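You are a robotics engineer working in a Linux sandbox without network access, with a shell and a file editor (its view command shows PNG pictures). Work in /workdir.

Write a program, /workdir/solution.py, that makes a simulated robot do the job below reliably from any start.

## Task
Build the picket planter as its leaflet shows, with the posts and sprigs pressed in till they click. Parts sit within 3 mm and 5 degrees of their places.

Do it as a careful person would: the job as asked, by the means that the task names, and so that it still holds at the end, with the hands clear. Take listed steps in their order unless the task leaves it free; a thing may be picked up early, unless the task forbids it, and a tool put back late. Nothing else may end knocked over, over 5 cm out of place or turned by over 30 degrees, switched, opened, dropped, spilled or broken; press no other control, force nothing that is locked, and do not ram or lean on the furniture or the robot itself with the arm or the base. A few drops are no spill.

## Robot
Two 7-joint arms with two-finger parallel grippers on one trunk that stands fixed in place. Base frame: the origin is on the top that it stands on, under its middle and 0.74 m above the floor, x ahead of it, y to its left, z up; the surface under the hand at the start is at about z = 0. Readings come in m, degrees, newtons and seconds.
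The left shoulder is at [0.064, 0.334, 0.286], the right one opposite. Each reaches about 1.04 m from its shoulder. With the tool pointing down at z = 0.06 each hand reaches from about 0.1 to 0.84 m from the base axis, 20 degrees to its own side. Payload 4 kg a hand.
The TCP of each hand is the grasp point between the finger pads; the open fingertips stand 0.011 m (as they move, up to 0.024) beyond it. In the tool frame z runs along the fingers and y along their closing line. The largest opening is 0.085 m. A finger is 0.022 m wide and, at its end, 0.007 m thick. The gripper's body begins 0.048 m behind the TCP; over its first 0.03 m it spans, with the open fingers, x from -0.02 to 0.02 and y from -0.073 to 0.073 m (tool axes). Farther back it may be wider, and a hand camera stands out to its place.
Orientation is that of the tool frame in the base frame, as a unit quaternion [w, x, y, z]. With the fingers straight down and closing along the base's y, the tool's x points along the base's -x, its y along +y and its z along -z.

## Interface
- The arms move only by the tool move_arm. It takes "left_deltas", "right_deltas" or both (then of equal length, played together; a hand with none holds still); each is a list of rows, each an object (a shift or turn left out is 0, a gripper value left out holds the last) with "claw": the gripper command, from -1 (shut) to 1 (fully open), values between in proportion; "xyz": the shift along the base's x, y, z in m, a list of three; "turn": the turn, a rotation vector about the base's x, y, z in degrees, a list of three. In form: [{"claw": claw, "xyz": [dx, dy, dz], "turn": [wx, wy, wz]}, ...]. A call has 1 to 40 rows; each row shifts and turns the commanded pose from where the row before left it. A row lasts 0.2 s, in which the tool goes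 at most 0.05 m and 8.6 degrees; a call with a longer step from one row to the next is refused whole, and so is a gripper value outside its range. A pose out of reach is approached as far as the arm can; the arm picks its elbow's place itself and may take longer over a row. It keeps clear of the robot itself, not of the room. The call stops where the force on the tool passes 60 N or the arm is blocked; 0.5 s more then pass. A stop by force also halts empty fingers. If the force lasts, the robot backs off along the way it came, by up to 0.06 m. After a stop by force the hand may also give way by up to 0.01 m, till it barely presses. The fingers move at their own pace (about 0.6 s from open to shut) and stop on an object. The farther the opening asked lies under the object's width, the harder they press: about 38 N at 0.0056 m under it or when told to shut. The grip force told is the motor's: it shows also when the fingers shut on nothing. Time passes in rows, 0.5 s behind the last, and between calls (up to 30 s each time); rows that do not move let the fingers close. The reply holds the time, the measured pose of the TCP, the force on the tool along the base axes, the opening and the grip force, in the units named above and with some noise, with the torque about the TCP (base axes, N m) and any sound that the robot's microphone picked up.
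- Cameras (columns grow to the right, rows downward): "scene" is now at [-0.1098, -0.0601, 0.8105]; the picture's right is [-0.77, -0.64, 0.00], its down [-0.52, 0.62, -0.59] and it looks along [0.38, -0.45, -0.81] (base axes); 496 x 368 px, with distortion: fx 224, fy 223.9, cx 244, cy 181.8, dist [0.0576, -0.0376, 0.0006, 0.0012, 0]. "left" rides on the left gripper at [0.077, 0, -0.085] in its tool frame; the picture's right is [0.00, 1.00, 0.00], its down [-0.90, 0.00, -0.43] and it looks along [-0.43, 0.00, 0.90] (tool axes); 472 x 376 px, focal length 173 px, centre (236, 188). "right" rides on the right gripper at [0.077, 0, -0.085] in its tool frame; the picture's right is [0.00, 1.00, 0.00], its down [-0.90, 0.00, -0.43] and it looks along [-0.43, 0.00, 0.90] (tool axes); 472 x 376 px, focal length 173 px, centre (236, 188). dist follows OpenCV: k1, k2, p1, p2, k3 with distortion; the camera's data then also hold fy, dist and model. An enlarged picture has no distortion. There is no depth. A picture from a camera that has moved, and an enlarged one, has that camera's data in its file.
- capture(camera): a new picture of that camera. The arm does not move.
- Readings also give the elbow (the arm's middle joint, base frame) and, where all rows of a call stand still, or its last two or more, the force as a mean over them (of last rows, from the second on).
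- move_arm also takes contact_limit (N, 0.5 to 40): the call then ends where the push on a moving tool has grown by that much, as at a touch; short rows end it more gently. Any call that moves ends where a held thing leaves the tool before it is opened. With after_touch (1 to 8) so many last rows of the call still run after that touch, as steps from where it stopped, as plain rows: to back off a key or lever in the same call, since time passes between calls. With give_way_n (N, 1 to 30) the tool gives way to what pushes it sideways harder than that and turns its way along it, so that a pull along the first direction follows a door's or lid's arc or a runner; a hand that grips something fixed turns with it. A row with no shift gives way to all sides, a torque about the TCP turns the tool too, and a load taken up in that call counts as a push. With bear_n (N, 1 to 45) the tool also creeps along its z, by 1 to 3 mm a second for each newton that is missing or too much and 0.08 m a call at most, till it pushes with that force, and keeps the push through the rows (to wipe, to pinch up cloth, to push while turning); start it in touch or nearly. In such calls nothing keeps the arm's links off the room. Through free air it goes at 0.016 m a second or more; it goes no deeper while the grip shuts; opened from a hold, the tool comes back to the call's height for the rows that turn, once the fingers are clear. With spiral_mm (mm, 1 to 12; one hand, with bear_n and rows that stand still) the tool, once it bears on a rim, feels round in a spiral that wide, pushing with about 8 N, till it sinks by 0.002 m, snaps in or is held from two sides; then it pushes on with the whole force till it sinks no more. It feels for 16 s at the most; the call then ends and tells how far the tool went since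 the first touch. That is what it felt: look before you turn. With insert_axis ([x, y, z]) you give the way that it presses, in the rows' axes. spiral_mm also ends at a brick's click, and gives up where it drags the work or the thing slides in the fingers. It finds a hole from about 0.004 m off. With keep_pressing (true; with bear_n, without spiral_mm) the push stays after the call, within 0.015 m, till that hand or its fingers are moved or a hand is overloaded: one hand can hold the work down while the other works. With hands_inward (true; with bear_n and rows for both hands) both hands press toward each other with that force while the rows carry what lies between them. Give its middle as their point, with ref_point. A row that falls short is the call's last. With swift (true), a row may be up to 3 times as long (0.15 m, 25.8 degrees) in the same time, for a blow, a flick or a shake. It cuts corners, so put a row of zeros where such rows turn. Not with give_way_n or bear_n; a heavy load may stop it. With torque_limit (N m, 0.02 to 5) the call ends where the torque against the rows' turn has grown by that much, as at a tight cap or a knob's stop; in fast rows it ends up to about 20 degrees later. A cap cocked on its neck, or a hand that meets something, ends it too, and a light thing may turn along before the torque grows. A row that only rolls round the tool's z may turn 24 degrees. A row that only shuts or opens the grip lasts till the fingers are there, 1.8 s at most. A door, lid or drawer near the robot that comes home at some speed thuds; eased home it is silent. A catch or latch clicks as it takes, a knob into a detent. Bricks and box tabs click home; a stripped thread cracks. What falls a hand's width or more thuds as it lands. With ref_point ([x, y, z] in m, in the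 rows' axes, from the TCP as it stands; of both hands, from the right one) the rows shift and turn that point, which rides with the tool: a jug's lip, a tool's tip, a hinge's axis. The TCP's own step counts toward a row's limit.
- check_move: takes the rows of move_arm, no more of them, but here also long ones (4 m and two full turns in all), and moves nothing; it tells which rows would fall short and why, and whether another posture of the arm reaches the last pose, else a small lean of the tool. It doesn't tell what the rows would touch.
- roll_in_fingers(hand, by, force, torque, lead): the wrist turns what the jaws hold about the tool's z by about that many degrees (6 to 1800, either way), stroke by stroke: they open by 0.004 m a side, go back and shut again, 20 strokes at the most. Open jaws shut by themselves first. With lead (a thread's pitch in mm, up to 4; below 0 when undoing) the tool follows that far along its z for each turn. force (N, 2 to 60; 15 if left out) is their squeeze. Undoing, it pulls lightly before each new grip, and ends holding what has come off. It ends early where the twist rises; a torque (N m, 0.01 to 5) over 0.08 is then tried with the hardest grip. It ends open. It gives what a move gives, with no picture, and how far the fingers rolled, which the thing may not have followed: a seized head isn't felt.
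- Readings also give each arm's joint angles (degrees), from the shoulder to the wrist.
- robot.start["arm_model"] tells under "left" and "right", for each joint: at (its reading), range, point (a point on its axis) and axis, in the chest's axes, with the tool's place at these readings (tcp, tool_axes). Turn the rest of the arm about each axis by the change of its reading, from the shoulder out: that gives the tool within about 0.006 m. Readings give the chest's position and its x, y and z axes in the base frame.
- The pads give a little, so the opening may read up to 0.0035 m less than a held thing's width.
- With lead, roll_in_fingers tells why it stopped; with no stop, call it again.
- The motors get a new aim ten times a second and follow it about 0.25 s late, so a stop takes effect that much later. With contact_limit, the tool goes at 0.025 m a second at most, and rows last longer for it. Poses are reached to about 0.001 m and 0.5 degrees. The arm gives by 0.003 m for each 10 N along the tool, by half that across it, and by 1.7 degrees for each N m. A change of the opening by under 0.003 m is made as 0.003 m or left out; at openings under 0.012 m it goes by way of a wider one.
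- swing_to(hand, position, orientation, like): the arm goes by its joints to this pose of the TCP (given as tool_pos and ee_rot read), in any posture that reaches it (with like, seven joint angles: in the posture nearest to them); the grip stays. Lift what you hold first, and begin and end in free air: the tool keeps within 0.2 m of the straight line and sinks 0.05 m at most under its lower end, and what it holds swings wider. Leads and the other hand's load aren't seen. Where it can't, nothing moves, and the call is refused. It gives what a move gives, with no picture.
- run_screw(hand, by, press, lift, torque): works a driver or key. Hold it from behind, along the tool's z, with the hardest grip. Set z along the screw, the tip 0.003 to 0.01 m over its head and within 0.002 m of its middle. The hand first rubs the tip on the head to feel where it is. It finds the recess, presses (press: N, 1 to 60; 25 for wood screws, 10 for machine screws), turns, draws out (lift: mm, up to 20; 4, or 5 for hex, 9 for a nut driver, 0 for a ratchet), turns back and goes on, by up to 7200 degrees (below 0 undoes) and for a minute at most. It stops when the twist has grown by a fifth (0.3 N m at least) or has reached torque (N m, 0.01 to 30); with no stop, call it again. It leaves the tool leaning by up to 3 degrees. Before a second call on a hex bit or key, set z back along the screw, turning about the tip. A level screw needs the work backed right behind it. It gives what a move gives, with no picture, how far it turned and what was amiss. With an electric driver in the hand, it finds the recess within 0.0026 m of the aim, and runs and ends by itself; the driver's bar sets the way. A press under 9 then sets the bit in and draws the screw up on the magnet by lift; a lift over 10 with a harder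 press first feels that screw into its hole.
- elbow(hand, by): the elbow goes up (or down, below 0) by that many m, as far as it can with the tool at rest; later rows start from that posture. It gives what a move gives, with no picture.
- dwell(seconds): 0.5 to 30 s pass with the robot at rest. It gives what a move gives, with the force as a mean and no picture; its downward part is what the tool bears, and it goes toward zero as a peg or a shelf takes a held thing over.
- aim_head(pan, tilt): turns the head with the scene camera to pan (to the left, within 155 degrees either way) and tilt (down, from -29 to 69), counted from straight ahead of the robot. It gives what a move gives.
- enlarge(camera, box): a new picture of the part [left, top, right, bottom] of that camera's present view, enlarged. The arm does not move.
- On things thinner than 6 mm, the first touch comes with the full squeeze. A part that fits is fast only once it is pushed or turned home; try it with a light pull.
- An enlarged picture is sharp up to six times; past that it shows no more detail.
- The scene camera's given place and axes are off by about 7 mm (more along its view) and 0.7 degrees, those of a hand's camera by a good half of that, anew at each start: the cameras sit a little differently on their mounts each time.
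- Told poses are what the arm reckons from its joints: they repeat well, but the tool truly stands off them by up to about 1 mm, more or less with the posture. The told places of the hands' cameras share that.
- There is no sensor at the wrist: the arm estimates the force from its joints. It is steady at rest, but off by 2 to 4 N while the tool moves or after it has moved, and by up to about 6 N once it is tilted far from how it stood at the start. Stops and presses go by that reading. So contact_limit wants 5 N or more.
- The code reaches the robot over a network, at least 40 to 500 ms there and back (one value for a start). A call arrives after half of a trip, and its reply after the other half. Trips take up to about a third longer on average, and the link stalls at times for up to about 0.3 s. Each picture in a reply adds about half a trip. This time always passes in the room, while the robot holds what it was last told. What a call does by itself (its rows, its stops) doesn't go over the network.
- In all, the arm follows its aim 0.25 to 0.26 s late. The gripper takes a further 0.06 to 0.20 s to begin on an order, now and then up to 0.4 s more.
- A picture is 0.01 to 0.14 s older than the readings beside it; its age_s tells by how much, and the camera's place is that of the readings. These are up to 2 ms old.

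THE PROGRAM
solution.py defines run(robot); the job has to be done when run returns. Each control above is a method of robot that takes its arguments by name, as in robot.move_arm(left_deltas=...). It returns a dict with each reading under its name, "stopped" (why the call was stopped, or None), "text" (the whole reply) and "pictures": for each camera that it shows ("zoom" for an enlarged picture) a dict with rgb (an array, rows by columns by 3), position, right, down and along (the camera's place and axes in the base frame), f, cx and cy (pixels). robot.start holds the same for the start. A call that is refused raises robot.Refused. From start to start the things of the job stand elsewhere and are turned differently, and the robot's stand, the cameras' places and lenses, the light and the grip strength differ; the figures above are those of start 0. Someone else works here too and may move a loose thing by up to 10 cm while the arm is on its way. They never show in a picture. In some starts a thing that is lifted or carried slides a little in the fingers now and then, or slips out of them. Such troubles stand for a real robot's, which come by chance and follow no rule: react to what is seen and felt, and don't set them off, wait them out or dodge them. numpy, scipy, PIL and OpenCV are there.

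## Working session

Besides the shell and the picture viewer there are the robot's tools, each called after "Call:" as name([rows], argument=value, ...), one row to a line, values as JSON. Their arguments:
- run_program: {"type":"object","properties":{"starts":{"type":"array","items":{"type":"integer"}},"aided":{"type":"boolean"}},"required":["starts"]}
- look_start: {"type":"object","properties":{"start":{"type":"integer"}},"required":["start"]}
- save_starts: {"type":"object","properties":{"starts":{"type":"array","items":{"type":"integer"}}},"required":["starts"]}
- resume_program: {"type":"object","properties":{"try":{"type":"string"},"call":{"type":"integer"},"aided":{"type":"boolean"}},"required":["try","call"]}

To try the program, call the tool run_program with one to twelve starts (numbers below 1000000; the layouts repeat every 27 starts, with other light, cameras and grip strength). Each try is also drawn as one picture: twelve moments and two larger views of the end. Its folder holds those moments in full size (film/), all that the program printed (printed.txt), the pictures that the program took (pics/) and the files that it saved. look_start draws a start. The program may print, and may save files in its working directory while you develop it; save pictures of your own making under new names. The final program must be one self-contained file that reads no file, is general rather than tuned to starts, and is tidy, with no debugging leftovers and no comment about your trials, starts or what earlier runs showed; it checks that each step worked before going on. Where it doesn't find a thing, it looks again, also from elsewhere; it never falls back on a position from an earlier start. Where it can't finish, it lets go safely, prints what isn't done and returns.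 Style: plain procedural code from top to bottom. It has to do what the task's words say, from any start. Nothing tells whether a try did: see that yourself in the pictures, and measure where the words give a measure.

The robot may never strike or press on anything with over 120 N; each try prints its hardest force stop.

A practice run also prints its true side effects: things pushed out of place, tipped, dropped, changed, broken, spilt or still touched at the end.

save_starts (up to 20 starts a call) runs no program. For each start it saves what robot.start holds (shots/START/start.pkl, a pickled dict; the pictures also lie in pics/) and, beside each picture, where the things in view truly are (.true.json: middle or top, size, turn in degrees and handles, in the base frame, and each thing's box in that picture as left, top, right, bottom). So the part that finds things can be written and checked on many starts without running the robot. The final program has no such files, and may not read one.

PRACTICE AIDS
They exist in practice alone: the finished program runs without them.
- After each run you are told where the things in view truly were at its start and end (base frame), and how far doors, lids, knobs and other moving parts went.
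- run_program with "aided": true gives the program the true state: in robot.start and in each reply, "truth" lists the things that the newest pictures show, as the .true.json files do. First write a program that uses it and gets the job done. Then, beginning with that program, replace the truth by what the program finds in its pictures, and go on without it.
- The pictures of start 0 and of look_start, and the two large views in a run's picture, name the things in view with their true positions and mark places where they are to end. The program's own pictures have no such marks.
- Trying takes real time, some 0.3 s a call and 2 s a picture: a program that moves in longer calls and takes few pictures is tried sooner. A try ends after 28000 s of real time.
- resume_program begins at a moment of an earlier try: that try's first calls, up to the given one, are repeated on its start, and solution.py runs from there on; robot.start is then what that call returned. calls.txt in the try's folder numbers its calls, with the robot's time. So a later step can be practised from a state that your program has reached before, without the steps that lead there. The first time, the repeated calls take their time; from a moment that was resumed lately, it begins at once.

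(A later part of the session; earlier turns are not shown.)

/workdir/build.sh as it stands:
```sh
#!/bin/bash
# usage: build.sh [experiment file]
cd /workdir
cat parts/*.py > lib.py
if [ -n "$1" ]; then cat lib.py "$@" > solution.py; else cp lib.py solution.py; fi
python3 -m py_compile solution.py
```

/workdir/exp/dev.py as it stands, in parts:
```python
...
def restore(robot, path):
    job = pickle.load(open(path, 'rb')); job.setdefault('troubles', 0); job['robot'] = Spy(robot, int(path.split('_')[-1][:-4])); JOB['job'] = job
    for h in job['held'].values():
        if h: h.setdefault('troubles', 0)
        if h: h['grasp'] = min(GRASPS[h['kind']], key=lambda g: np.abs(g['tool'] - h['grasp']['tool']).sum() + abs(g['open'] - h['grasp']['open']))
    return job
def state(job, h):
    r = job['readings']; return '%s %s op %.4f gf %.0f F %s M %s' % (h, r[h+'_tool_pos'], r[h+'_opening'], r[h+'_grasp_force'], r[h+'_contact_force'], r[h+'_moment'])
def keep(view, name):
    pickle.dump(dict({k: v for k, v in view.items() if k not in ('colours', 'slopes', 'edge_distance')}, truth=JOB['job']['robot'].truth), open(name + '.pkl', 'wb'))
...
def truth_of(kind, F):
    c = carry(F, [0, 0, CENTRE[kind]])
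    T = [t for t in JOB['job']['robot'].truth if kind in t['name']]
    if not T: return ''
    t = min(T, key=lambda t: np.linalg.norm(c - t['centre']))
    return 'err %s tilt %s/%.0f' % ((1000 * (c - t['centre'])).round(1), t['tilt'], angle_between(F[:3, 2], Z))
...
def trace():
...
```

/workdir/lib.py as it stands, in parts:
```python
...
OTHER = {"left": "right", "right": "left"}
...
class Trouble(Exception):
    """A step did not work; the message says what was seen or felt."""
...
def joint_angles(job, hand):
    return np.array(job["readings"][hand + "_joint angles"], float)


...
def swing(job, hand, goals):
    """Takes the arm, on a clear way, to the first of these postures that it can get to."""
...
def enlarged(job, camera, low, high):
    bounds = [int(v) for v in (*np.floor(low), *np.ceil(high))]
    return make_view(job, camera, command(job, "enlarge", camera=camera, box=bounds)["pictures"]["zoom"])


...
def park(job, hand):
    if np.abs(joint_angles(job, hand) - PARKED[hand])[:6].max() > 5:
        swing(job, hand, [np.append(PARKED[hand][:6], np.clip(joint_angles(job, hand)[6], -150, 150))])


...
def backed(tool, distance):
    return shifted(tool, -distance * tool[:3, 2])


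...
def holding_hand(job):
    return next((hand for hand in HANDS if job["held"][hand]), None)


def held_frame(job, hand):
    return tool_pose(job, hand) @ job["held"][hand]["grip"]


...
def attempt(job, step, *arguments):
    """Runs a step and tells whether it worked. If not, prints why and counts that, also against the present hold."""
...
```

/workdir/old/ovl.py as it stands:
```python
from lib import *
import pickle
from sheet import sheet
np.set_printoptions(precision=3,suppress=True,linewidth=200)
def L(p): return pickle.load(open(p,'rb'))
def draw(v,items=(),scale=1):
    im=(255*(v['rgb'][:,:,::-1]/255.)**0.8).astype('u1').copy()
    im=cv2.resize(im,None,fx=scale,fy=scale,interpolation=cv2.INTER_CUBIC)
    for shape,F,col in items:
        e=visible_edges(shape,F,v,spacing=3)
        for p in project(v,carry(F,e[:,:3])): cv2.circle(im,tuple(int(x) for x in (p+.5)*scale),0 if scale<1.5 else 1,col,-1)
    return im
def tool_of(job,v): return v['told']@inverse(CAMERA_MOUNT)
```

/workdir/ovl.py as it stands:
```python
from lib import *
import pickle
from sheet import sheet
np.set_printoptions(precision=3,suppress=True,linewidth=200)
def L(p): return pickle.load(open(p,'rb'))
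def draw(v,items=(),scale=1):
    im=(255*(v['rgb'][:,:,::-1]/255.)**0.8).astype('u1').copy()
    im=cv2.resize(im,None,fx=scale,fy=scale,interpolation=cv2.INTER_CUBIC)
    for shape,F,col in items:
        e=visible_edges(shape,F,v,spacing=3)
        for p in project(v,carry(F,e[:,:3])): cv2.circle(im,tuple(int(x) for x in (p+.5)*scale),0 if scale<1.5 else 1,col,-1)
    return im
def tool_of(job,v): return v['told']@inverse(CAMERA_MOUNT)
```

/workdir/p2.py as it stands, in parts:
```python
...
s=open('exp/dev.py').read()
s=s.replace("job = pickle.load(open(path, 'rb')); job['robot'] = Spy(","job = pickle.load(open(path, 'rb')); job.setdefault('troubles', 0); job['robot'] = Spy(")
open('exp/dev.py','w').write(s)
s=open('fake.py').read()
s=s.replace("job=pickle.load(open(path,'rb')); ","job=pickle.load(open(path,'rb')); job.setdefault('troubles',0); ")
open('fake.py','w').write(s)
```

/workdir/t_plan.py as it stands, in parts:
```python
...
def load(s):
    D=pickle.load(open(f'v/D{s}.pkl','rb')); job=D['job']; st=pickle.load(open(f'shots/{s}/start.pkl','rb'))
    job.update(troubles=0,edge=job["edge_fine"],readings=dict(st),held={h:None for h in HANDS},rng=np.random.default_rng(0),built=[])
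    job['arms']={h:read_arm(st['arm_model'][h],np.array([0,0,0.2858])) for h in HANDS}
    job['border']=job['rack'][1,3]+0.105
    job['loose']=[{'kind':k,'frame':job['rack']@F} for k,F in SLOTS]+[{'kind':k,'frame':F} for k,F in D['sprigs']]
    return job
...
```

View /workdir/tmp/a.png

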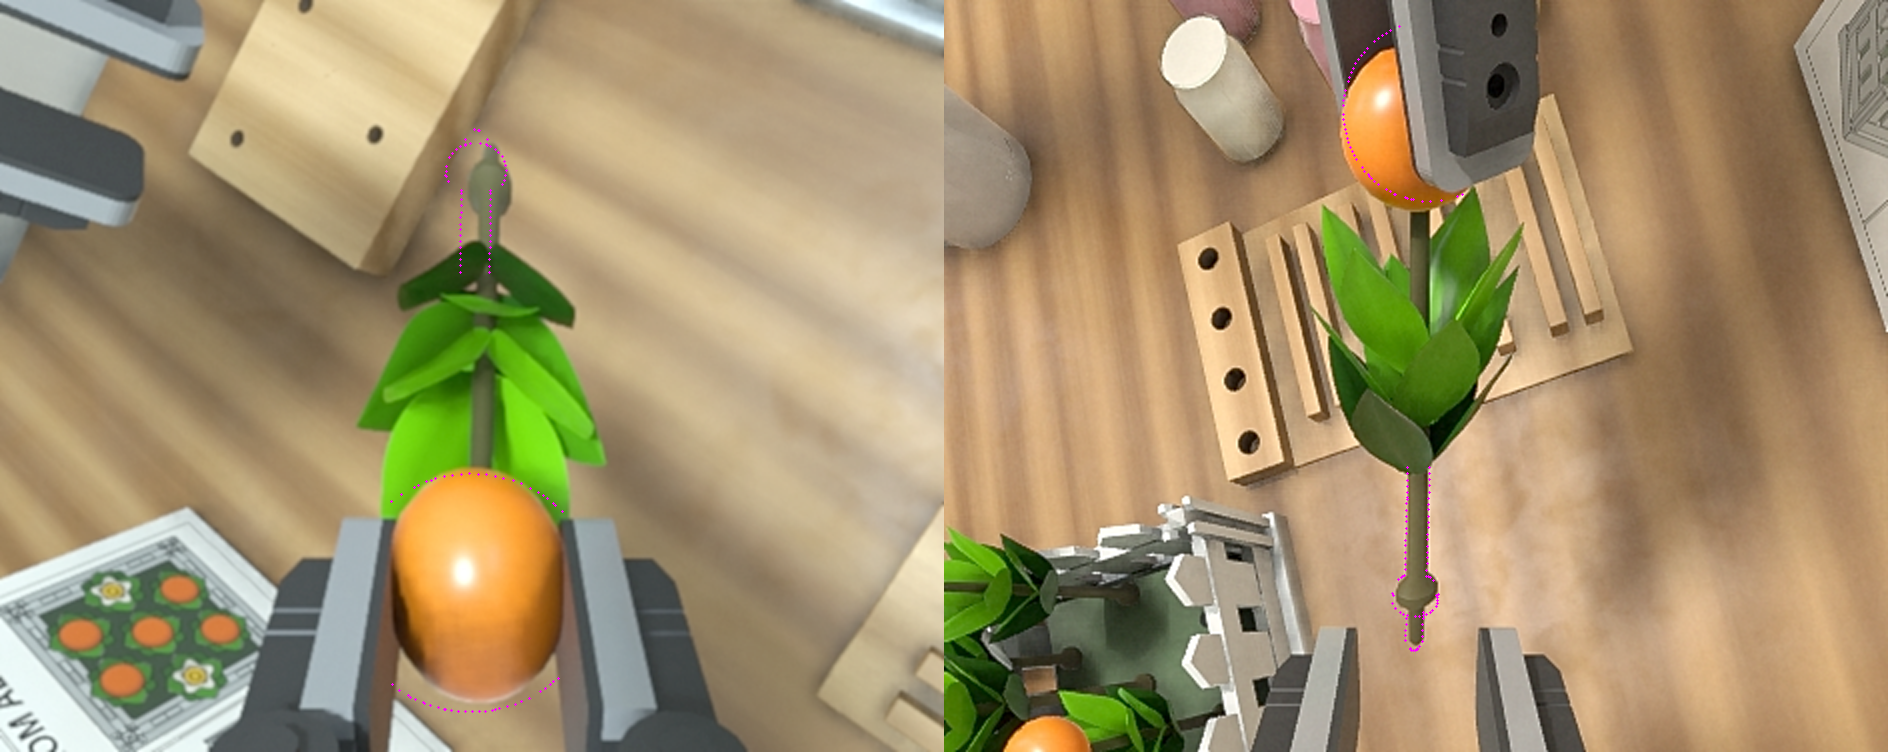

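```bash
cd /workdir && cat > t_side.py <<'E'
import re,glob,pickle,sys
from lib import *
np.set_printoptions(precision=1,suppress=True)
rows=[]
for d in sorted(glob.glob('runs/028*')+glob.glob('runs/029*')+glob.glob('runs/034*')+[d for a in sys.argv[1:] for d in glob.glob(a)]):
    txt=open(d+'/printed.txt').read()
    for m in re.finditer(r'^SET #(\d+) \S+ \S+ (\d+) (\S+)\n((?:(?!SET|PICK|RECOVER|PASS|LAY).*\n)*)',txt,re.M):
        if int(m[2])<8: continue
        try: job=pickle.load(open('%s/job_%s.pkl'%(d,m[1]),'rb'))
        except Exception as e: continue
        h=[h for h in job['held'].values() if h][0]
        side=np.degrees(np.arcsin(h['grasp']['tool'][2,1]))
        g=re.findall(r'grip #\d+ \[(.*?)\] \[.*?\] (\w+) share (\S+) op (\S+) err \[(.*?)\] tilt (\S+)',m[4])
        out=' '.join(re.findall(r'row \d+|snap|Trouble: .{20}|PRESS|thud',m[4]))
        rows.append((abs(side)>3,h['kind'],g,out,d,m[1],m[3],side))
for r in rows:
    if r[0]: print(r[4][5:],r[5],r[1],r[6],'%.0f'%r[7],' | '.join('%s op %s err %s t %s'%(x[2],x[3],np.array(x[4].split(),float),x[5]) for x in r[2]),'=>',r[3])
print(len(rows),sum(r[0] for r in rows))
print('troubles without sideways:')
for r in rows:
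    if not r[0] and ('Trouble' in r[3] or 'PRESS' in r[3] or re.search(r'row \d\b',r[3])): print(r[4][5:],r[5],r[1],r[6],' | '.join('%s op %s err %s t %s'%(x[2],x[3],np.array(x[4].split(),float),x[5]) for x in r[2]),'=>',r[3])
for kind in ('short','tall','blossom'):
    dz=np.array([float(r[2][0][0].split()[2]) for r in rows if r[1]==kind and r[2]])
    print(kind,len(dz),dz.mean(),dz.std(),np.sort(dz)[:6],np.sort(dz)[-6:])
E
python3 t_side.py
```

```text
028_start1 307 tall Rt-36/45 -10  => row 17 snap
028_start1 443 short Rt-36/45 10  => row 18 snap
028_start19 572 short Rt0/45 -12  => row 4 row 18 snap
028_start21 509 short Lt0/45 12  => row 18 snap
028_start21 723 short Rt-36/45 10  => row 18 snap
028_start23 561 short Lt-12/45 12  => row 18 snap
028_start23 651 short Rt-36/45 -10  => row 17 snap
028_start3 542 short Lt-12/45 12  => snap
028_start4 552 short Lt-24/45 -11  => snap
029_start32 347 blossom Rt-36/43 10 0.52 op 0.0204 err [ 4.2 -0.2  1.2] t 1/2 | 0.66 op 0.0281 err [0.8 0.8 0.4] t 2/2 => row 18 snap
029_start32 518 short Rt-36/45 -10 0.49 op 0.0232 err [ 2.  -1.9  2.4] t 1/2 | 0.51 op 0.0232 err [ 2.5 -2.6  2.6] t 2/0 => row 18 PRESS row 28 snap
029_start42 458 short Rt-36/45 10 0.62 op 0.0223 err [-1.2  1.8  2.3] t 2/3 | 0.52 op 0.0223 err [-1.7  2.9  1.7] t 1/1 => row 18 snap
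029_start45 385 blossom Lt-24/43 11 0.31 op 0.0123 err [-37.5  41.3 -45.7] t 73/0 => Trouble: the blossom is not a
029_start45 424 blossom Lt-24/43 11 0.39 op 0.0141 err [-19.9  32.1 -35.6] t 73/12 => Trouble: the blossom can't be
029_start47 591 short Rt-36/45 10 0.66 op 0.0236 err [-4.7  0.2  1.1] t 0/2 | 0.60 op 0.0315 err [-1.5  0.7  1.7] t 2/2 => row 17 snap
034_start27 374 blossom Lt-24/43 -11 0.55 op 0.0213 err [-3.  -1.   0.9] t 1/3 | 0.56 op 0.0213 err [-1.8 -0.6  0.5] t 2/0 => PRESS row 28 snap
034_start27 573 short Rt0/45 -12 0.53 op 0.0237 err [-0.2 -1.5 -0.8] t 1/1 | 0.51 op 0.0315 err [0.2 0.3 1.4] t 2/2 => row 18 snap
034_start28 422 short Rt-36/45 10 0.59 op 0.0228 err [-1.   1.7  2.3] t 3/4 | 0.38 op 0.0228 err [-0.2 -0.3  1.5] t 1/0 | 0.36 op 0.0223 err [-0.2 -0.8  1.5] t 2/0 | 0.37 op 0.0223 err [-0.2 -0.6  1.5] t 2/0 => row 4 row 4 row 3 Trouble: the short did not go
034_start28 482 short Rt-36/45 10 0.62 op 0.0221 err [-0.2  0.1  1.7] t 9/10 | 0.62 op 0.0221 err [-0.4  0.5  1.9] t 2/0 | 0.59 op 0.0221 err [-0.3  0.4  1. ] t 2/0 => row 17 snap
034_start28 574 short Rt-36/45 10 0.68 op 0.0233 err [-1.5 -1.9  2. ] t 2/3 | 0.44 op 0.0233 err [-0.9 -2.6  1.3] t 1/1 => row 18 snap
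034_start30 496 short Lt-12/45 -12 0.55 op 0.0226 err [1.5 0.5 0.9] t 2/2 | 0.36 op 0.0226 err [1.9 1.1 0.3] t 3/0 => snap
034_start30 567 short Rt-36/45 10 0.59 op 0.0229 err [-2.2 -3.8  2.8] t 1/2 | 0.60 op 0.0307 err [-0.2 -0.4  1.7] t 2/2 => row 17 snap
034_start31 504 short Lt-24/45 -11 0.67 op 0.0236 err [2.4 0.5 0.6] t 2/4 | 0.52 op 0.0236 err [2.6 1.1 0.6] t 2/0 => row 18 snap
034_start31 557 short Rt-12/45 12 0.66 op 0.0228 err [0.4 0.3 1.2] t 1/2 | 0.28 op 0.0228 err [-0.2  0.2  0.9] t 2/0 => row 18 snap
034_start31 627 short Rt0/45 -12 0.67 op 0.0231 err [-0.2  1.8  2.3] t 2/2 | 0.51 op 0.0304 err [-0.9  0.   2.1] t 1/1 => row 17 snap
034_start34 459 blossom Rt-36/43 -10 0.59 op 0.0209 err [3.8 1.5 1.1] t 1/3 | 0.72 op 0.0285 err [1.3 0.  1.1] t 2/2 => row 18 snap
034_start72 456 blossom Lt-24/43 11 0.54 op 0.0208 err [ 1.2  0.  -0.9] t 3/2 | 0.38 op 0.0276 err [ 7.7  0.3 -1.1] t 4/0 | 0.41 op 0.0276 err [3.8 0.1 1. ] t 4/1 | 0.52 op 0.0276 err [2.2 0.1 0.9] t 4/1 => row 8 row 7 row 6 Trouble: the blossom did not 
034_start72 517 blossom Lt-24/43 11 0.69 op 0.0271 err [-1.5 -1.3  0.8] t 2/2 | 0.63 op 0.0271 err [-1.4 -0.8  0.3] t 0/0 => row 18 snap
034_start72 607 short Rt0/45 12 0.47 op 0.0232 err [-3.1  2.9  1. ] t 2/1 | 0.38 op 0.0232 err [-3.4  2.5  1.1] t 2/0 => Trouble: the short is not in 
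034_start72 765 short Rt0/45 -12 0.60 op 0.0236 err [-1.6  0.9  1.8] t 1/2 | 0.43 op 0.0312 err [-0.9  0.   1. ] t 2/2 => row 17 snap
229 30
troubles without sideways:
028_start21 573 short Rt-12/45  => row 3 Trouble: the short is not as 
028_start23 489 short Lt-12/45  => Trouble: the short is not as 
028_start26 471 short Rt-36/45  => row 6 row 18 snap
028_start3 464 short Rt-36/45  => Trouble: the short is not as 
028_start4 378 blossom Lt-24/43  => row 9 row 6 row 6 snap
029_start37 572 short Rt0/45 0.57 op 0.0220 err [-0.2 -3.5  2.1] t 2/1 | 0.46 op 0.0220 err [-0.2 -4.8  1. ] t 0/1 | 0.49 op 0.0220 err [ 0.1 -2.4  1.3] t 1/2 => row 4 row 18 snap
029_start42 565 short Rt-48/45  => thud Trouble: the part has left th
029_start45 601 short Rt-12/45 0.66 op 0.0228 err [0.8 0.4 1.6] t 0/0 | 0.48 op 0.0228 err [-12.   -2.4   3.2] t 1/12 | 0.50 op 0.0228 err [-22.8  -1.4   3.2] t 11/11 | 0.46 op 0.0228 err [-14.7   0.    0.2] t 14/0 | 0.44 op 0.0228 err [-21.8  -2.9   0.5] t 13/6 | 0.49 op 0.0228 err [-21.1  -1.2  -0.4] t 14/5 => row 5 row 5 row 5 Trouble: the right hand did n
034_start40 632 short Lt-12/45  => thud thud Trouble: the part has left th
034_start43 598 short Rt0/45 0.58 op 0.0224 err [-0.   0.3  1.2] t 0/1 => Trouble: the planter is not w
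034_start43 689 short Rt0/45  => Trouble: the planter is not w
034_start51 555 short Rt-48/45 0.34 op 0.0228 err [-0.5 -1.1  0.7] t 0/0 => Trouble: the short is not as 
short 99 0.18080808080808083 0.9864410847445855 [-2.3 -1.9 -1.7 -1.7 -1.7 -1.5] [1.7 1.9 2.  2.  2.  2.3]
tall 24 0.6791666666666667 0.8225869592666515 [-1.6 -0.9 -0.  -0.  -0.  -0. ] [1.4 1.5 1.5 1.5 1.9 2.1]
blossom 51 0.3568627450980393 1.9003874632750175 [-2.2 -2.  -1.6 -1.3 -1.1 -1.1] [ 1.3  1.3  1.4  1.7  2.5 12.3]
```

```bash
cd /workdir && cat > exp/e41.py <<'E'

def run(robot):
    trace()
    job = restore(robot, '/workdir/runs/034_start40/job_632.pkl')
    h = holding_hand(job)
    def peek():
        enl = enlarged(job, h, (176, 230), (296, 326)); keep(enl, 'p%d' % job['robot'].calls)
        print('   peek', job['robot'].calls, state(job, h), truth_of('short', held_frame(job, h)), joint_angles(job, h).round(0))
    peek()
    so = globals()['swing_once']
    def w(job, hand, q):
        if hand == h and abs(q[6] - joint_angles(job, h)[6]) > 100:
            for p in np.linspace(joint_angles(job, h), q, 6)[1:]:
                so(job, hand, p); peek()
            raise Trouble('enough')
        so(job, hand, q); peek()
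    globals()['swing_once'] = w
    print(attempt(job, next_step))
E
./build.sh exp/dev.py exp/e41.py
```

```text
(no output)
```

Call:
resume_program(try="034_start40", call=630, aided=true)

```text
start 40: the program ran to its end; ended at 1613 s after 17 calls; force stops 0; side effects: pp sprig4 is still touched; picture: runs/036_start40/film.png
truly, at the start (base frame, m): planter base middle [0.172, -0.068, 0.026], turned -89.0 degrees; fence panel middle [0.3, 0.129, 0.053], turned -88.0 degrees; fence panel middle [0.35, 0.13, 0.053], turned -88.0 degrees; fence panel middle [0.4, 0.131, 0.053], turned -88.0 degrees; fence panel middle [0.45, 0.133, 0.053], turned -88.0 degrees; corner post middle [0.244, 0.19, 0.058], turned -88.0 degrees; corner post middle [0.245, 0.148, 0.058], turned -88.0 degrees; corner post middle [0.246, 0.106, 0.058], turned -88.0 degrees; corner post middle [0.247, 0.064, 0.058], turned -88.0 degrees; tall mandarin sprig middle [0.332, -0.07, 0.024], turned 119.0 degrees; blossom sprig middle [0.107, -0.181, 0.017], turned 107.0 degrees; blossom sprig middle [0.23, -0.413, 0.018], turned -91.0 degrees; short mandarin sprig middle [0.364, -0.362, 0.025], turned 109.0 degrees; short mandarin sprig middle [0.372, -0.161, 0.027], turned 118.0 degrees; short mandarin sprig middle [0.502, -0.107, 0.025], turned 117.0 degrees; short mandarin sprig middle [0.47, -0.372, 0.025], turned 119.0 degrees
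truly, at the end (base frame, m): planter base middle [0.173, -0.068, 0.026], turned -88.0 degrees; fence panel middle [0.171, 0.004, 0.068], turned 2.0 degrees; fence panel middle [0.245, -0.066, 0.068], turned -88.0 degrees; fence panel middle [0.175, -0.14, 0.068], turned -178.0 degrees; fence panel middle [0.101, -0.07, 0.068], turned -88.0 degrees; corner post middle [0.102, -0.142, 0.057], turned -179.0 degrees; corner post middle [0.099, 0.002, 0.057], turned 1.0 degrees; corner post middle [0.243, 0.006, 0.057], turned -179.0 degrees; corner post middle [0.246, -0.138, 0.057], turned 91.0 degrees; tall mandarin sprig middle [0.173, -0.068, 0.129], turned 6.0 degrees; blossom sprig middle [0.171, -0.014, 0.113], turned -17.0 degrees; blossom sprig middle [0.174, -0.122, 0.113], turned 40.0 degrees; short mandarin sprig middle [0.126, -0.096, 0.11], turned -171.0 degrees; short mandarin sprig middle [0.236, -0.038, 0.208], turned 72.0 degrees; short mandarin sprig middle [0.125, -0.042, 0.11], turned 111.0 degrees; short mandarin sprig middle [0.22, -0.094, 0.11], turned 103.0 degrees
   peek 633 left [0.4311, 0.0201, 0.2891] op 0.0224 gf 36 F [0.0, 0.7, -0.4] M [-0.13, -0.07, -0.06] err [2.  1.  4.2] tilt 46/48 [ 12.  24.  -5.  92. -40.  70. 152.]
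SET #633 t=0 real=2 14 Lt-12/45
   peek 635 left [0.4309, 0.0203, 0.2893] op 0.0224 gf 36 F [0.3, 0.8, 0.2] M [0.07, -0.07, -0.26] err [2.2 1.4 4. ] tilt 46/48 [ 12.  24.  -5.  93. -40.  70. 153.]
   peek 637 left [0.4308, 0.0203, 0.2893] op 0.0224 gf 36 F [0.3, 0.7, 0.2] M [0.06, -0.05, -0.26] err [2.1 1.4 4. ] tilt 46/48 [ 12.  24.  -5.  93. -40.  70. 153.]
   peek 639 left [0.356, 0.02, 0.2974] op 0.0224 gf 36 F [0.6, -0.1, 1.0] M [0.1, -0.07, -0.11] err [2.6 1.2 3.9] tilt 27/28 [ 38.  14.   5.  94. -19.  70.  59.]
   peek 641 left [0.3323, 0.0059, 0.2968] op 0.0224 gf 36 F [0.4, 0.2, 0.9] M [0.24, -0.15, -0.14] err [1.7 1.7 4.4] tilt 24/25 [ 41.  14.   4.  94. -18.  70.  31.]
   peek 643 left [0.3089, -0.0068, 0.2953] op 0.0224 gf 36 F [1.1, 0.8, 0.6] M [0.11, 0.19, -0.14] err [2.  2.8 4.7] tilt 20/20 [ 47.  14.   6.  94. -18.  71.   4.]
   peek 645 left [0.2862, -0.0172, 0.2942] op 0.0224 gf 36 F [1.4, -0.4, 0.8] M [0.22, 0.05, -0.01] err [1.8 2.5 4.6] tilt 15/14 [ 47.  14.   2.  94. -16.  71. -25.]
   peek 647 left [0.2613, -0.0265, 0.2942] op 0.0224 gf 36 F [1.0, 0.2, 0.5] M [0.17, -0.05, -0.07] err [0.5 2.2 5.1] tilt 9/8 [ 51.  14.   1.  95. -14.  72. -53.]
   peek 649 left [0.2368, -0.0341, 0.2924] op 0.0224 gf 36 F [0.2, -0.6, 1.0] M [0.27, -0.03, -0.23] err [-0.5  1.4  3.7] tilt 3/1 [ 54.  14.  -0.  95. -13.  72. -81.]
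Trouble: enough.
False
```

```bash
cd /workdir && cat > exp/e42.py <<'E'

def run(robot):
    trace()
    job = restore(robot, '/workdir/runs/034_start40/job_622.pkl')
    ri = globals()['reach_in']
    globals()['reach_in'] = lambda job, hand, tool: ri(job, hand, backed(tool, -DEEPER))
    print(attempt(job, next_step))
    h = holding_hand(job)
    def peek():
        enl = enlarged(job, h, (176, 230), (296, 326)); keep(enl, 'p%d' % job['robot'].calls)
        print('   peek', job['robot'].calls, state(job, h), truth_of('short', held_frame(job, h)), joint_angles(job, h).round(0))
    peek(); park(job, OTHER[h])
    A, B = np.array([38., 14, 5, 94, -19, 70, 59]), np.array([54., 14, 0, 95, -13, 72, -81])
    swing(job, h, [A]); peek()
    for q in [B, A] * 6:
        if not attempt(job, swing_once, h, q): break
        peek()
DEEPER = 0.003
E
./build.sh exp/dev.py exp/e42.py
```

```text
(no output)
```

Call:
resume_program(try="034_start40", call=620, aided=true)

```text
start 40: the program ran to its end; ended at 1604 s after 17 calls; force stops 0; side effects: none; picture: runs/037_start40/film.png
truly, at the start (base frame, m): planter base middle [0.172, -0.068, 0.026], turned -89.0 degrees; fence panel middle [0.3, 0.129, 0.053], turned -88.0 degrees; fence panel middle [0.35, 0.13, 0.053], turned -88.0 degrees; fence panel middle [0.4, 0.131, 0.053], turned -88.0 degrees; fence panel middle [0.45, 0.133, 0.053], turned -88.0 degrees; corner post middle [0.244, 0.19, 0.058], turned -88.0 degrees; corner post middle [0.245, 0.148, 0.058], turned -88.0 degrees; corner post middle [0.246, 0.106, 0.058], turned -88.0 degrees; corner post middle [0.247, 0.064, 0.058], turned -88.0 degrees; tall mandarin sprig middle [0.332, -0.07, 0.024], turned 119.0 degrees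; blossom sprig middle [0.107, -0.181, 0.017], turned 107.0 degrees; blossom sprig middle [0.23, -0.413, 0.018], turned -91.0 degrees; short mandarin sprig middle [0.364, -0.362, 0.025], turned 109.0 degrees; short mandarin sprig middle [0.372, -0.161, 0.027], turned 118.0 degrees; short mandarin sprig middle [0.502, -0.107, 0.025], turned 117.0 degrees; short mandarin sprig middle [0.47, -0.372, 0.025], turned 119.0 degrees
truly, at the end (base frame, m): planter base middle [0.173, -0.068, 0.026], turned -88.0 degrees; fence panel middle [0.171, 0.004, 0.068], turned 2.0 degrees; fence panel middle [0.245, -0.066, 0.068], turned -88.0 degrees; fence panel middle [0.175, -0.14, 0.068], turned -178.0 degrees; fence panel middle [0.101, -0.07, 0.068], turned -88.0 degrees; corner post middle [0.102, -0.142, 0.057], turned -179.0 degrees; corner post middle [0.099, 0.002, 0.057], turned 1.0 degrees; corner post middle [0.243, 0.006, 0.057], turned -179.0 degrees; corner post middle [0.246, -0.138, 0.057], turned 91.0 degrees; tall mandarin sprig middle [0.173, -0.068, 0.129], turned 6.0 degrees; blossom sprig middle [0.171, -0.014, 0.113], turned -17.0 degrees; blossom sprig middle [0.174, -0.122, 0.113], turned 40.0 degrees; short mandarin sprig middle [0.126, -0.096, 0.11], turned -171.0 degrees; short mandarin sprig middle [0.322, 0.277, 0.045], turned 62.0 degrees; short mandarin sprig middle [0.125, -0.042, 0.11], turned 111.0 degrees; short mandarin sprig middle [0.22, -0.094, 0.11], turned 103.0 degrees
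PASS #622 t=0 real=1 Lt-12/45
  grip #627 [-0.3  1.3  1.4] [0.  0.3 1.2] True share 0.45 op 0.0043 err [ 1.8 -0.1  4.1] tilt 46/48
True
   peek 633 left [0.4312, 0.0177, 0.2872] op 0.0224 gf 36 F [0.6, 0.7, 0.5] M [0.09, -0.07, -0.27] err [2.2 0.1 4.3] tilt 46/48 [ 13.  25.  -5.  92. -39.  70. 152.]
   peek 637 left [0.3566, 0.0208, 0.3006] op 0.0224 gf 35 F [1.5, 0.4, -0.1] M [0.22, 0.02, -0.09] err [ 3.  -0.   3.7] tilt 27/28 [ 38.  14.   5.  94. -19.  70.  59.]
   #638 OFF left [ 38.  14.   5.  94. -19.  70.  59.] [ 54.  14.   0.  95. -13.  72. -81.] [ 45.  12.   6.  96. -14.  66.  37.]
   #638 swing_to t=1602 stopped=stopped (left hand): the held thing left the tool thud
Trouble: the part has left the fingers.
```

```bash
cd /workdir && cat > t_clut.py <<'E'
from ovl import *
from fake import load
import glob
job=load('runs/035_start40/job_656.pkl')
views=[L('runs/035_start40/v%d.pkl'%n) for n in (641,643,645,647,649,651,654,656)]
print(job['border'],job['edge'],job['leaflet'][:3,3], job['far'])
ims=[cv2.resize(draw(v),(472,376)) for v in views]
cv2.imwrite('tmp/a.png',np.vstack([np.hstack(ims[:4]),np.hstack(ims[4:])]))
for v in views: print(v['camera'],v['frame'][:3,3],v['frame'][:3,2])
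E
python3 t_clut.py
```

```text
0.23369634385741334 -0.43299999999999994 [ 0.595 -0.022  0.   ] 0.734
left [0.451 0.308 0.544] [-0.195  0.195 -0.961]
left [0.181 0.307 0.439] [ 0.197  0.199 -0.96 ]
left [0.181 0.508 0.544] [-0.196  0.193 -0.961]
left [0.451 0.508 0.544] [-0.194  0.195 -0.961]
left [0.439 0.124 0.396] [ 0.024  0.67  -0.742]
left [0.262 0.143 0.396] [-0.162  0.631 -0.758]
left [-0.048  0.524  0.491] [ 0.666 -0.025 -0.745]
left [0.261 0.636 0.491] [ 0.606 -0.206 -0.768]
```

View /workdir/tmp/a.png

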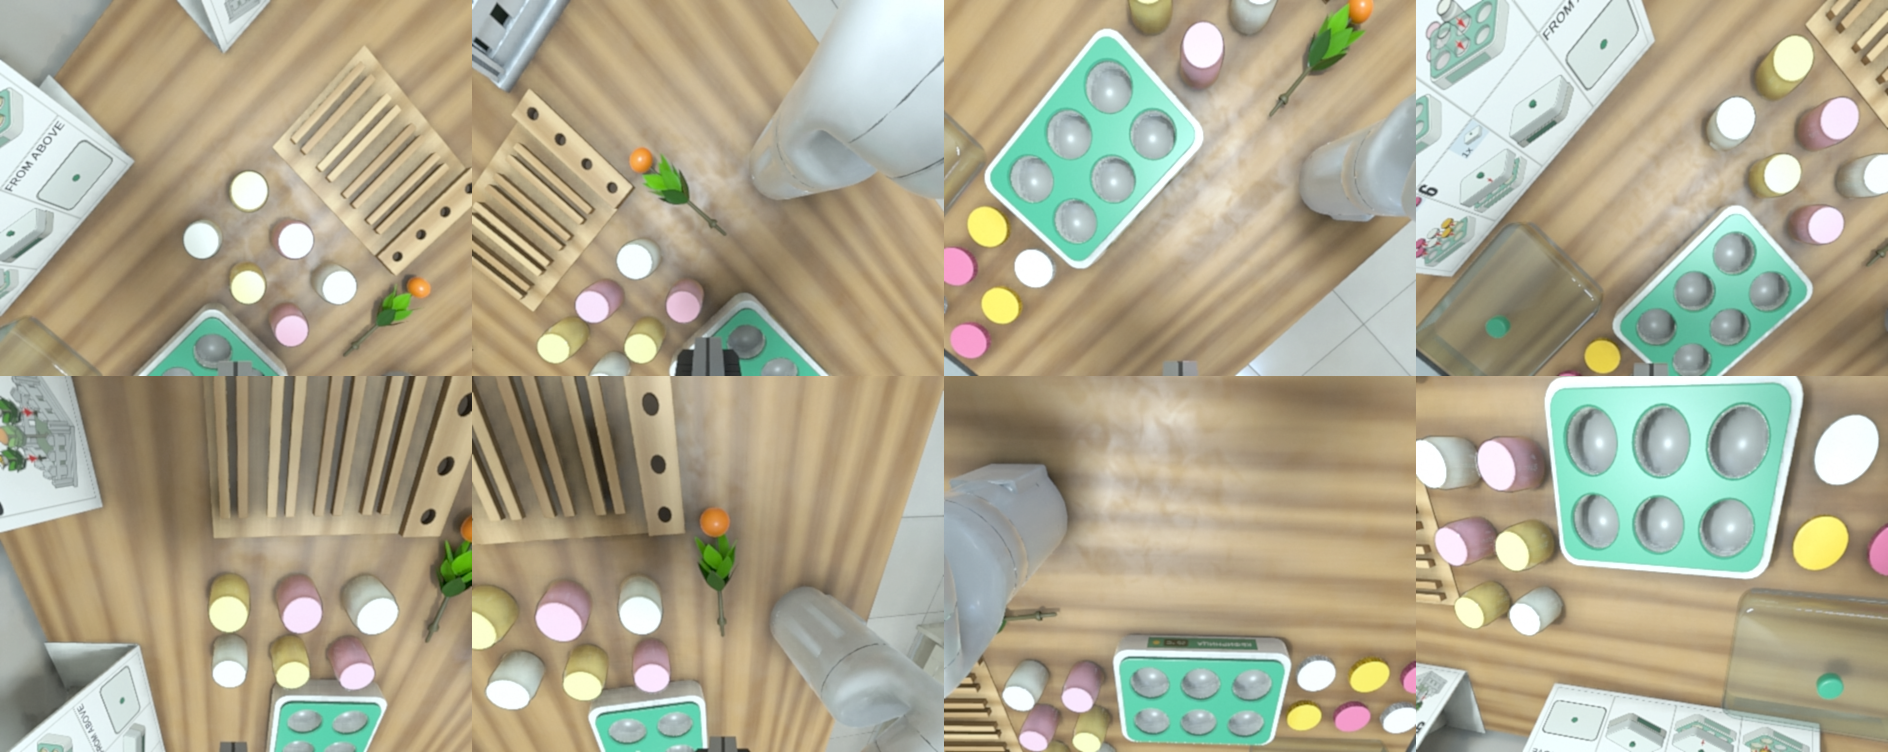

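```bash
cd /workdir && wc -l parts/*.py && cat parts/00_head.py parts/42_colour.py parts/50_room.py
```

```text
    89 parts/00_head.py
    89 parts/10_kin.py
   218 parts/20_clear.py
   168 parts/30_move.py
   171 parts/40_cam.py
    86 parts/42_colour.py
   211 parts/44_fit.py
   176 parts/46_shapes.py
    81 parts/50_room.py
   290 parts/52_find.py
   163 parts/54_survey.py
   342 parts/60_plan.py
    90 parts/70_hold.py
   133 parts/72_take.py
   152 parts/74_set.py
   102 parts/80_main.py
  2561 total
"""Builds the picket planter in its leaflet's order: posts, fence panels, then the tall, blossom and short sprigs.

The hands' cameras find the base, the rack and the loose parts by their colours and edges. Each part is looked at
closely, picked up, passed from hand to hand if it needs another grip, seen again over its place, lowered in and
pressed till it clicks. A step that fails raises Trouble; the table is then looked over again and the work goes on.

All that is known is kept in one dict, `job`. The file goes from geometry, moving and seeing to the steps and run().
"""
import itertools

import cv2
import numpy as np
from scipy import ndimage
from scipy.optimize import least_squares
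from scipy.spatial import ConvexHull
from scipy.spatial.distance import cdist
from scipy.spatial.transform import Rotation

HANDS = ("left", "right")
OTHER = {"left": "right", "right": "left"}
X, Y, Z = np.eye(3)
DOWN = np.diag([-1.0, 1.0, -1.0])


class Trouble(Exception):
    """A step did not work; the message says what was seen or felt."""


# ---------------------------------------------------------------- poses (4 x 4 matrices)

def unit(v):
    v = np.asarray(v, float)
    return v / np.maximum(np.linalg.norm(v, axis=-1, keepdims=True), 1e-12)


def pose(place=(0, 0, 0), rot=np.eye(3)):
    out = np.eye(4)
    out[:3, :3], out[:3, 3] = rot, place
    return out


def turn(axis, degrees):
    return Rotation.from_rotvec(np.multiply(axis, degrees), degrees=True).as_matrix()


def turned(axis, degrees):
    return pose(rot=turn(axis, degrees))


def inverse(frame):
    return np.linalg.inv(frame)


def carry(frame, points):
    return np.asarray(points, float) @ frame[:3, :3].T + frame[:3, 3]


def shifted(frame, by):
    return pose(frame[:3, 3] + by, frame[:3, :3])


def nudged(frame, step):
    """The frame, shifted (m) and turned (rad) about its own axes."""
    return frame @ pose(step[:3], Rotation.from_rotvec(step[3:]).as_matrix())


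def rotation_between(rot_from, rot_to):
    return Rotation.from_matrix(rot_to @ rot_from.T).as_rotvec(degrees=True)


def turn_angles(frame, others):
    """By how many degrees each of the other frames is turned from this one."""
    return np.degrees(Rotation.from_matrix(others[:, :3, :3] @ frame[:3, :3].T).magnitude())


def axes_along(z, x_hint):
    z = unit(z)
    if np.linalg.norm(np.cross(z, x_hint)) < 1e-3:
        x_hint = np.roll(x_hint, 1)
    y = unit(np.cross(z, x_hint))
    return np.column_stack([np.cross(y, z), y, z])


def heading(vector):
    return np.degrees(np.arctan2(vector[1], vector[0]))


def angle_between(a, b):
    return np.degrees(np.arccos(np.clip(unit(a) @ unit(b), -1, 1)))


# ---------------------------------------------------------------- finding things by colour
# Samples are rows of x, y, z (in a thing's own frame), colour and weight.

LEAF, FRUIT, WHITE, STEM, FOAM, WOOD, NO_STEM, NO_WHITE, HOLLOW = range(9)
WOOD_TINT = (0.23, 0.34)


def ramp(values, start, end):
    return np.clip((values - start) / (end - start), 0, 1)


def colour_masks(view):
    """For each colour, how much each pixel is like it. The table's wood tells the camera's colour cast."""
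    if "colours" not in view:
        red, green, bright = tints(view["rgb"], 0.7)
        wood = is_wood(view["rgb"])
        if wood.mean() > 0.1:
            red = red - np.clip(np.median(red[wood]) - WOOD_TINT[0], -0.1, 0.1)
            green = green - np.clip(np.median(green[wood]) - WOOD_TINT[1], -0.1, 0.1)
        stem = ramp(red, 0.13, 0.06) * ramp(red, -0.16, -0.1) * ramp(green, 0.1, 0.19)
        white = ramp(np.abs(red + 0.01), 0.12, 0.08) * ramp(np.abs(green), 0.22, 0.14) * ramp(bright, 3.7, 4.1)
        view["colours"] = np.float32([
            ramp(green - red, 0.6, 0.9) * ramp(red, -0.12, -0.22),
            ramp(red, 0.36, 0.48) * ramp(red + green, 0.9, 1.2),
            white,
            stem,
            ramp(red, -0.08, -0.13) * ramp(green, 0.03, 0.1) * ramp(green - red, 0.9, 0.65),
            ramp(red, 0.06, 0.13) * ramp(red, 0.48, 0.38) * ramp(green, 0.06, 0.16),
            1 - stem,
            1 - white,
            ramp(cv2.GaussianBlur(bright, (0, 0), 7) - bright, 0.3, 0.7)])
    return view["colours"]


def colour_votes(views, points, colours):
    """How well the points show their colours, as a mean over the views that see them; 0.3 where none does."""
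    total, count = 0.09, 0.3
    for view in views:
        rows, columns, seen = lookup(view, points)
        total, count = total + seen * colour_masks(view)[colours, rows, columns], count + seen
    return total / count


def samples_of(colour, weight, points):
    return np.column_stack([points, np.full(len(points), colour), np.full(len(points), weight / len(points))])


def colour_scores(views, frames, samples):
    points = samples[:, :3] @ np.swapaxes(frames[..., :3, :3], -1, -2) + frames[..., None, :3, 3]
    return colour_votes(views, points, samples[:, 3].astype(int)) @ samples[:, 4] / samples[:, 4].sum()


def varied(basis, frame, steps):
    """The frame, moved by rows of shifts (m) and turns (rad) in the basis's axes."""
    moves = np.tile(np.eye(4), (len(steps), 1, 1))
    moves[:, :3, 3], moves[:, :3, :3] = steps[:, :3], Rotation.from_rotvec(steps[:, 3:]).as_matrix()
    return basis @ moves @ inverse(basis) @ frame


def in_steps(spread):
    """Three shifts (mm) and three turns (degrees) as metres and radians."""
    return np.maximum(np.multiply(spread, [1e-3] * 3 + [np.pi / 180] * 3), 1e-6)


def climb(score, frame, spread, pivot=(0, 0, 0), tries=250):
    """The frame with the best score near the given one, by ever finer random trials, and that score."""
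    rng = np.random.default_rng(2)
    for shrink in (1, 0.7, 0.45, 0.3, 0.2, 0.12):
        steps = np.vstack([np.zeros(6), rng.uniform(-1, 1, (tries, 6)) * in_steps(spread) * shrink])
        frames = varied(frame @ pose(pivot), frame, steps)
        scores = score(frames)
        frame = frames[scores.argmax()]
    return frame, scores.max()


def peaks(grid, values, least, apart, count):
    """The places of the highest values on a grid, at some distance from each other."""
    places, values = grid[values > least], values[values > least]
    found = []
    while len(values) and len(found) < count:
        found.append(places[values.argmax()])
        far = np.linalg.norm(places - found[-1], axis=1) > apart
        places, values = places[far], values[far]
    return found


# ---------------------------------------------------------------- the room

POLE = [rod((0.0, 0, 0.06), (-0.14, 0, 0.78), 0.028), rod((-0.125, -0.02, 0.81), (-0.125, -0.02, 0.81), 0.11),
        slab((-0.08, -0.03, 0), (0.088, 0.03, 0.068)), rod((0, 0, 0), (0, 0, 0.01), 0.048)]
WALL_GAP = 0.012
PARKED = {"left": np.array([0.0, -28, 0, 75, 0, 85, 100]), "right": np.array([0.0, -28, 0, 75, 0, 85, -100])}


def table_grid(xs, ys, height=0.0):
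    return np.stack([*np.meshgrid(xs, ys, indexing="ij"), np.full((len(xs), len(ys)), height)], -1)


def is_wood(rgb):
    red, green, _ = tints(rgb)
    return (red > 0.11) & (red < 0.6) & (green > 0.17) & (red + green > 0.38)


def table_edge(view):
    """The y of the table's right edge, beside which the wall stands."""
    xs, ys = np.arange(-0.1, 0.72, 0.005), np.arange(0.0, -1.3, -0.005)
    wood = ndimage.binary_opening(is_wood(sample(view["rgb"], project(view, table_grid(xs, ys)))), np.ones((3, 3)))
    columns = np.flatnonzero(wood.sum(0) > 8)
    return ys[columns.max()] if len(columns) > 30 else None


def obstacles(job, spared=None, give=0.0):
    """The table, then everything else but the arms, what they hold and the spared part.

    Lying sprigs count as thinner by `give`."""
    solids = [slab((-1, -2, -1), (2, 2, 0)),
              slab((-2, -3, -1), (2, job["edge"] - WALL_GAP, 2)),
              slab((job["far"] + WALL_GAP, -2, -1), (2, 2, 2)),
              slab((-2, -3, -1), (2, job["edge"] - WALL_GAP / 2, 0.1))] + POLE
    if job["leaflet"] is None:
        return solids + [slab((-0.1, -2, 0), (2, 2, 0.225)), slab((0.57, -2, 0), (2, 2, 0.3))]
    solids += [slab((0.05, job["border"], 0), (2, 2, 0.11)), slab((0.05, job["border"] + 0.12, 0), (2, 2, 0.18)),
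               box(pose((0.52, job["leaflet"][1, 3] + 1.3, 0), turn(Y, 19)) @ pose((0.1, 0, 0.16)), (0.1, 1, 0.2))]
    for name in ("base", "rack", "holder", "leaflet"):
        if job[name] is not None:
            solids += placed_solids(job[name], MODELS[name]["solids"])
    for part in job["loose"] + built_parts(job):
        if part is not spared:
            soft = give * (part["kind"] in SPRIG_LEAVES and not is_upright(part))
            solids += [(frame, half, radius - soft) for frame, half, radius in part_solids(part)]
    return solids


def keep_out(job):
    """The room that the finished planter takes."""
    return box(job["base"], (0.095, 0.095, 0.25))


def built_parts(job):
    return [{"kind": PLACES[k][0], "frame": job["base"] @ PLACES[k][1]} for k in job["built"]]


def but_for(job, place):
    """The job as it would be without the part at this place."""
    return dict(job, built=[other for other in job["built"] if other != place])


def park(job, hand):
    if np.abs(joint_angles(job, hand) - PARKED[hand])[:6].max() > 5:
        swing(job, hand, [np.append(PARKED[hand][:6], np.clip(joint_angles(job, hand)[6], -150, 150))])


def joined_shape(name, parts):
    """A thing with the parts that stand in it (kinds and frames in its own frame) as one shape."""
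    pieces, edges = list(MODELS[name]["shape"]["pieces"]), [MODELS[name]["shape"]["edges"]]
    for kind, frame in parts:
        shape = MODELS[kind]["shape"]
        pieces += placed_pieces(frame, shape["pieces"])
        if kind not in SPRIG_LEAVES:
            edges.append(np.hstack([carry(frame, shape["edges"][:, :3]), shape["edges"][:, 3:] @ frame[:3, :3].T]))
    return {"pieces": pieces, "edges": np.vstack(edges), "turned": []}


def planter_shape(job):
    return joined_shape("base", [PLACES[place] for place in job["built"]])
```

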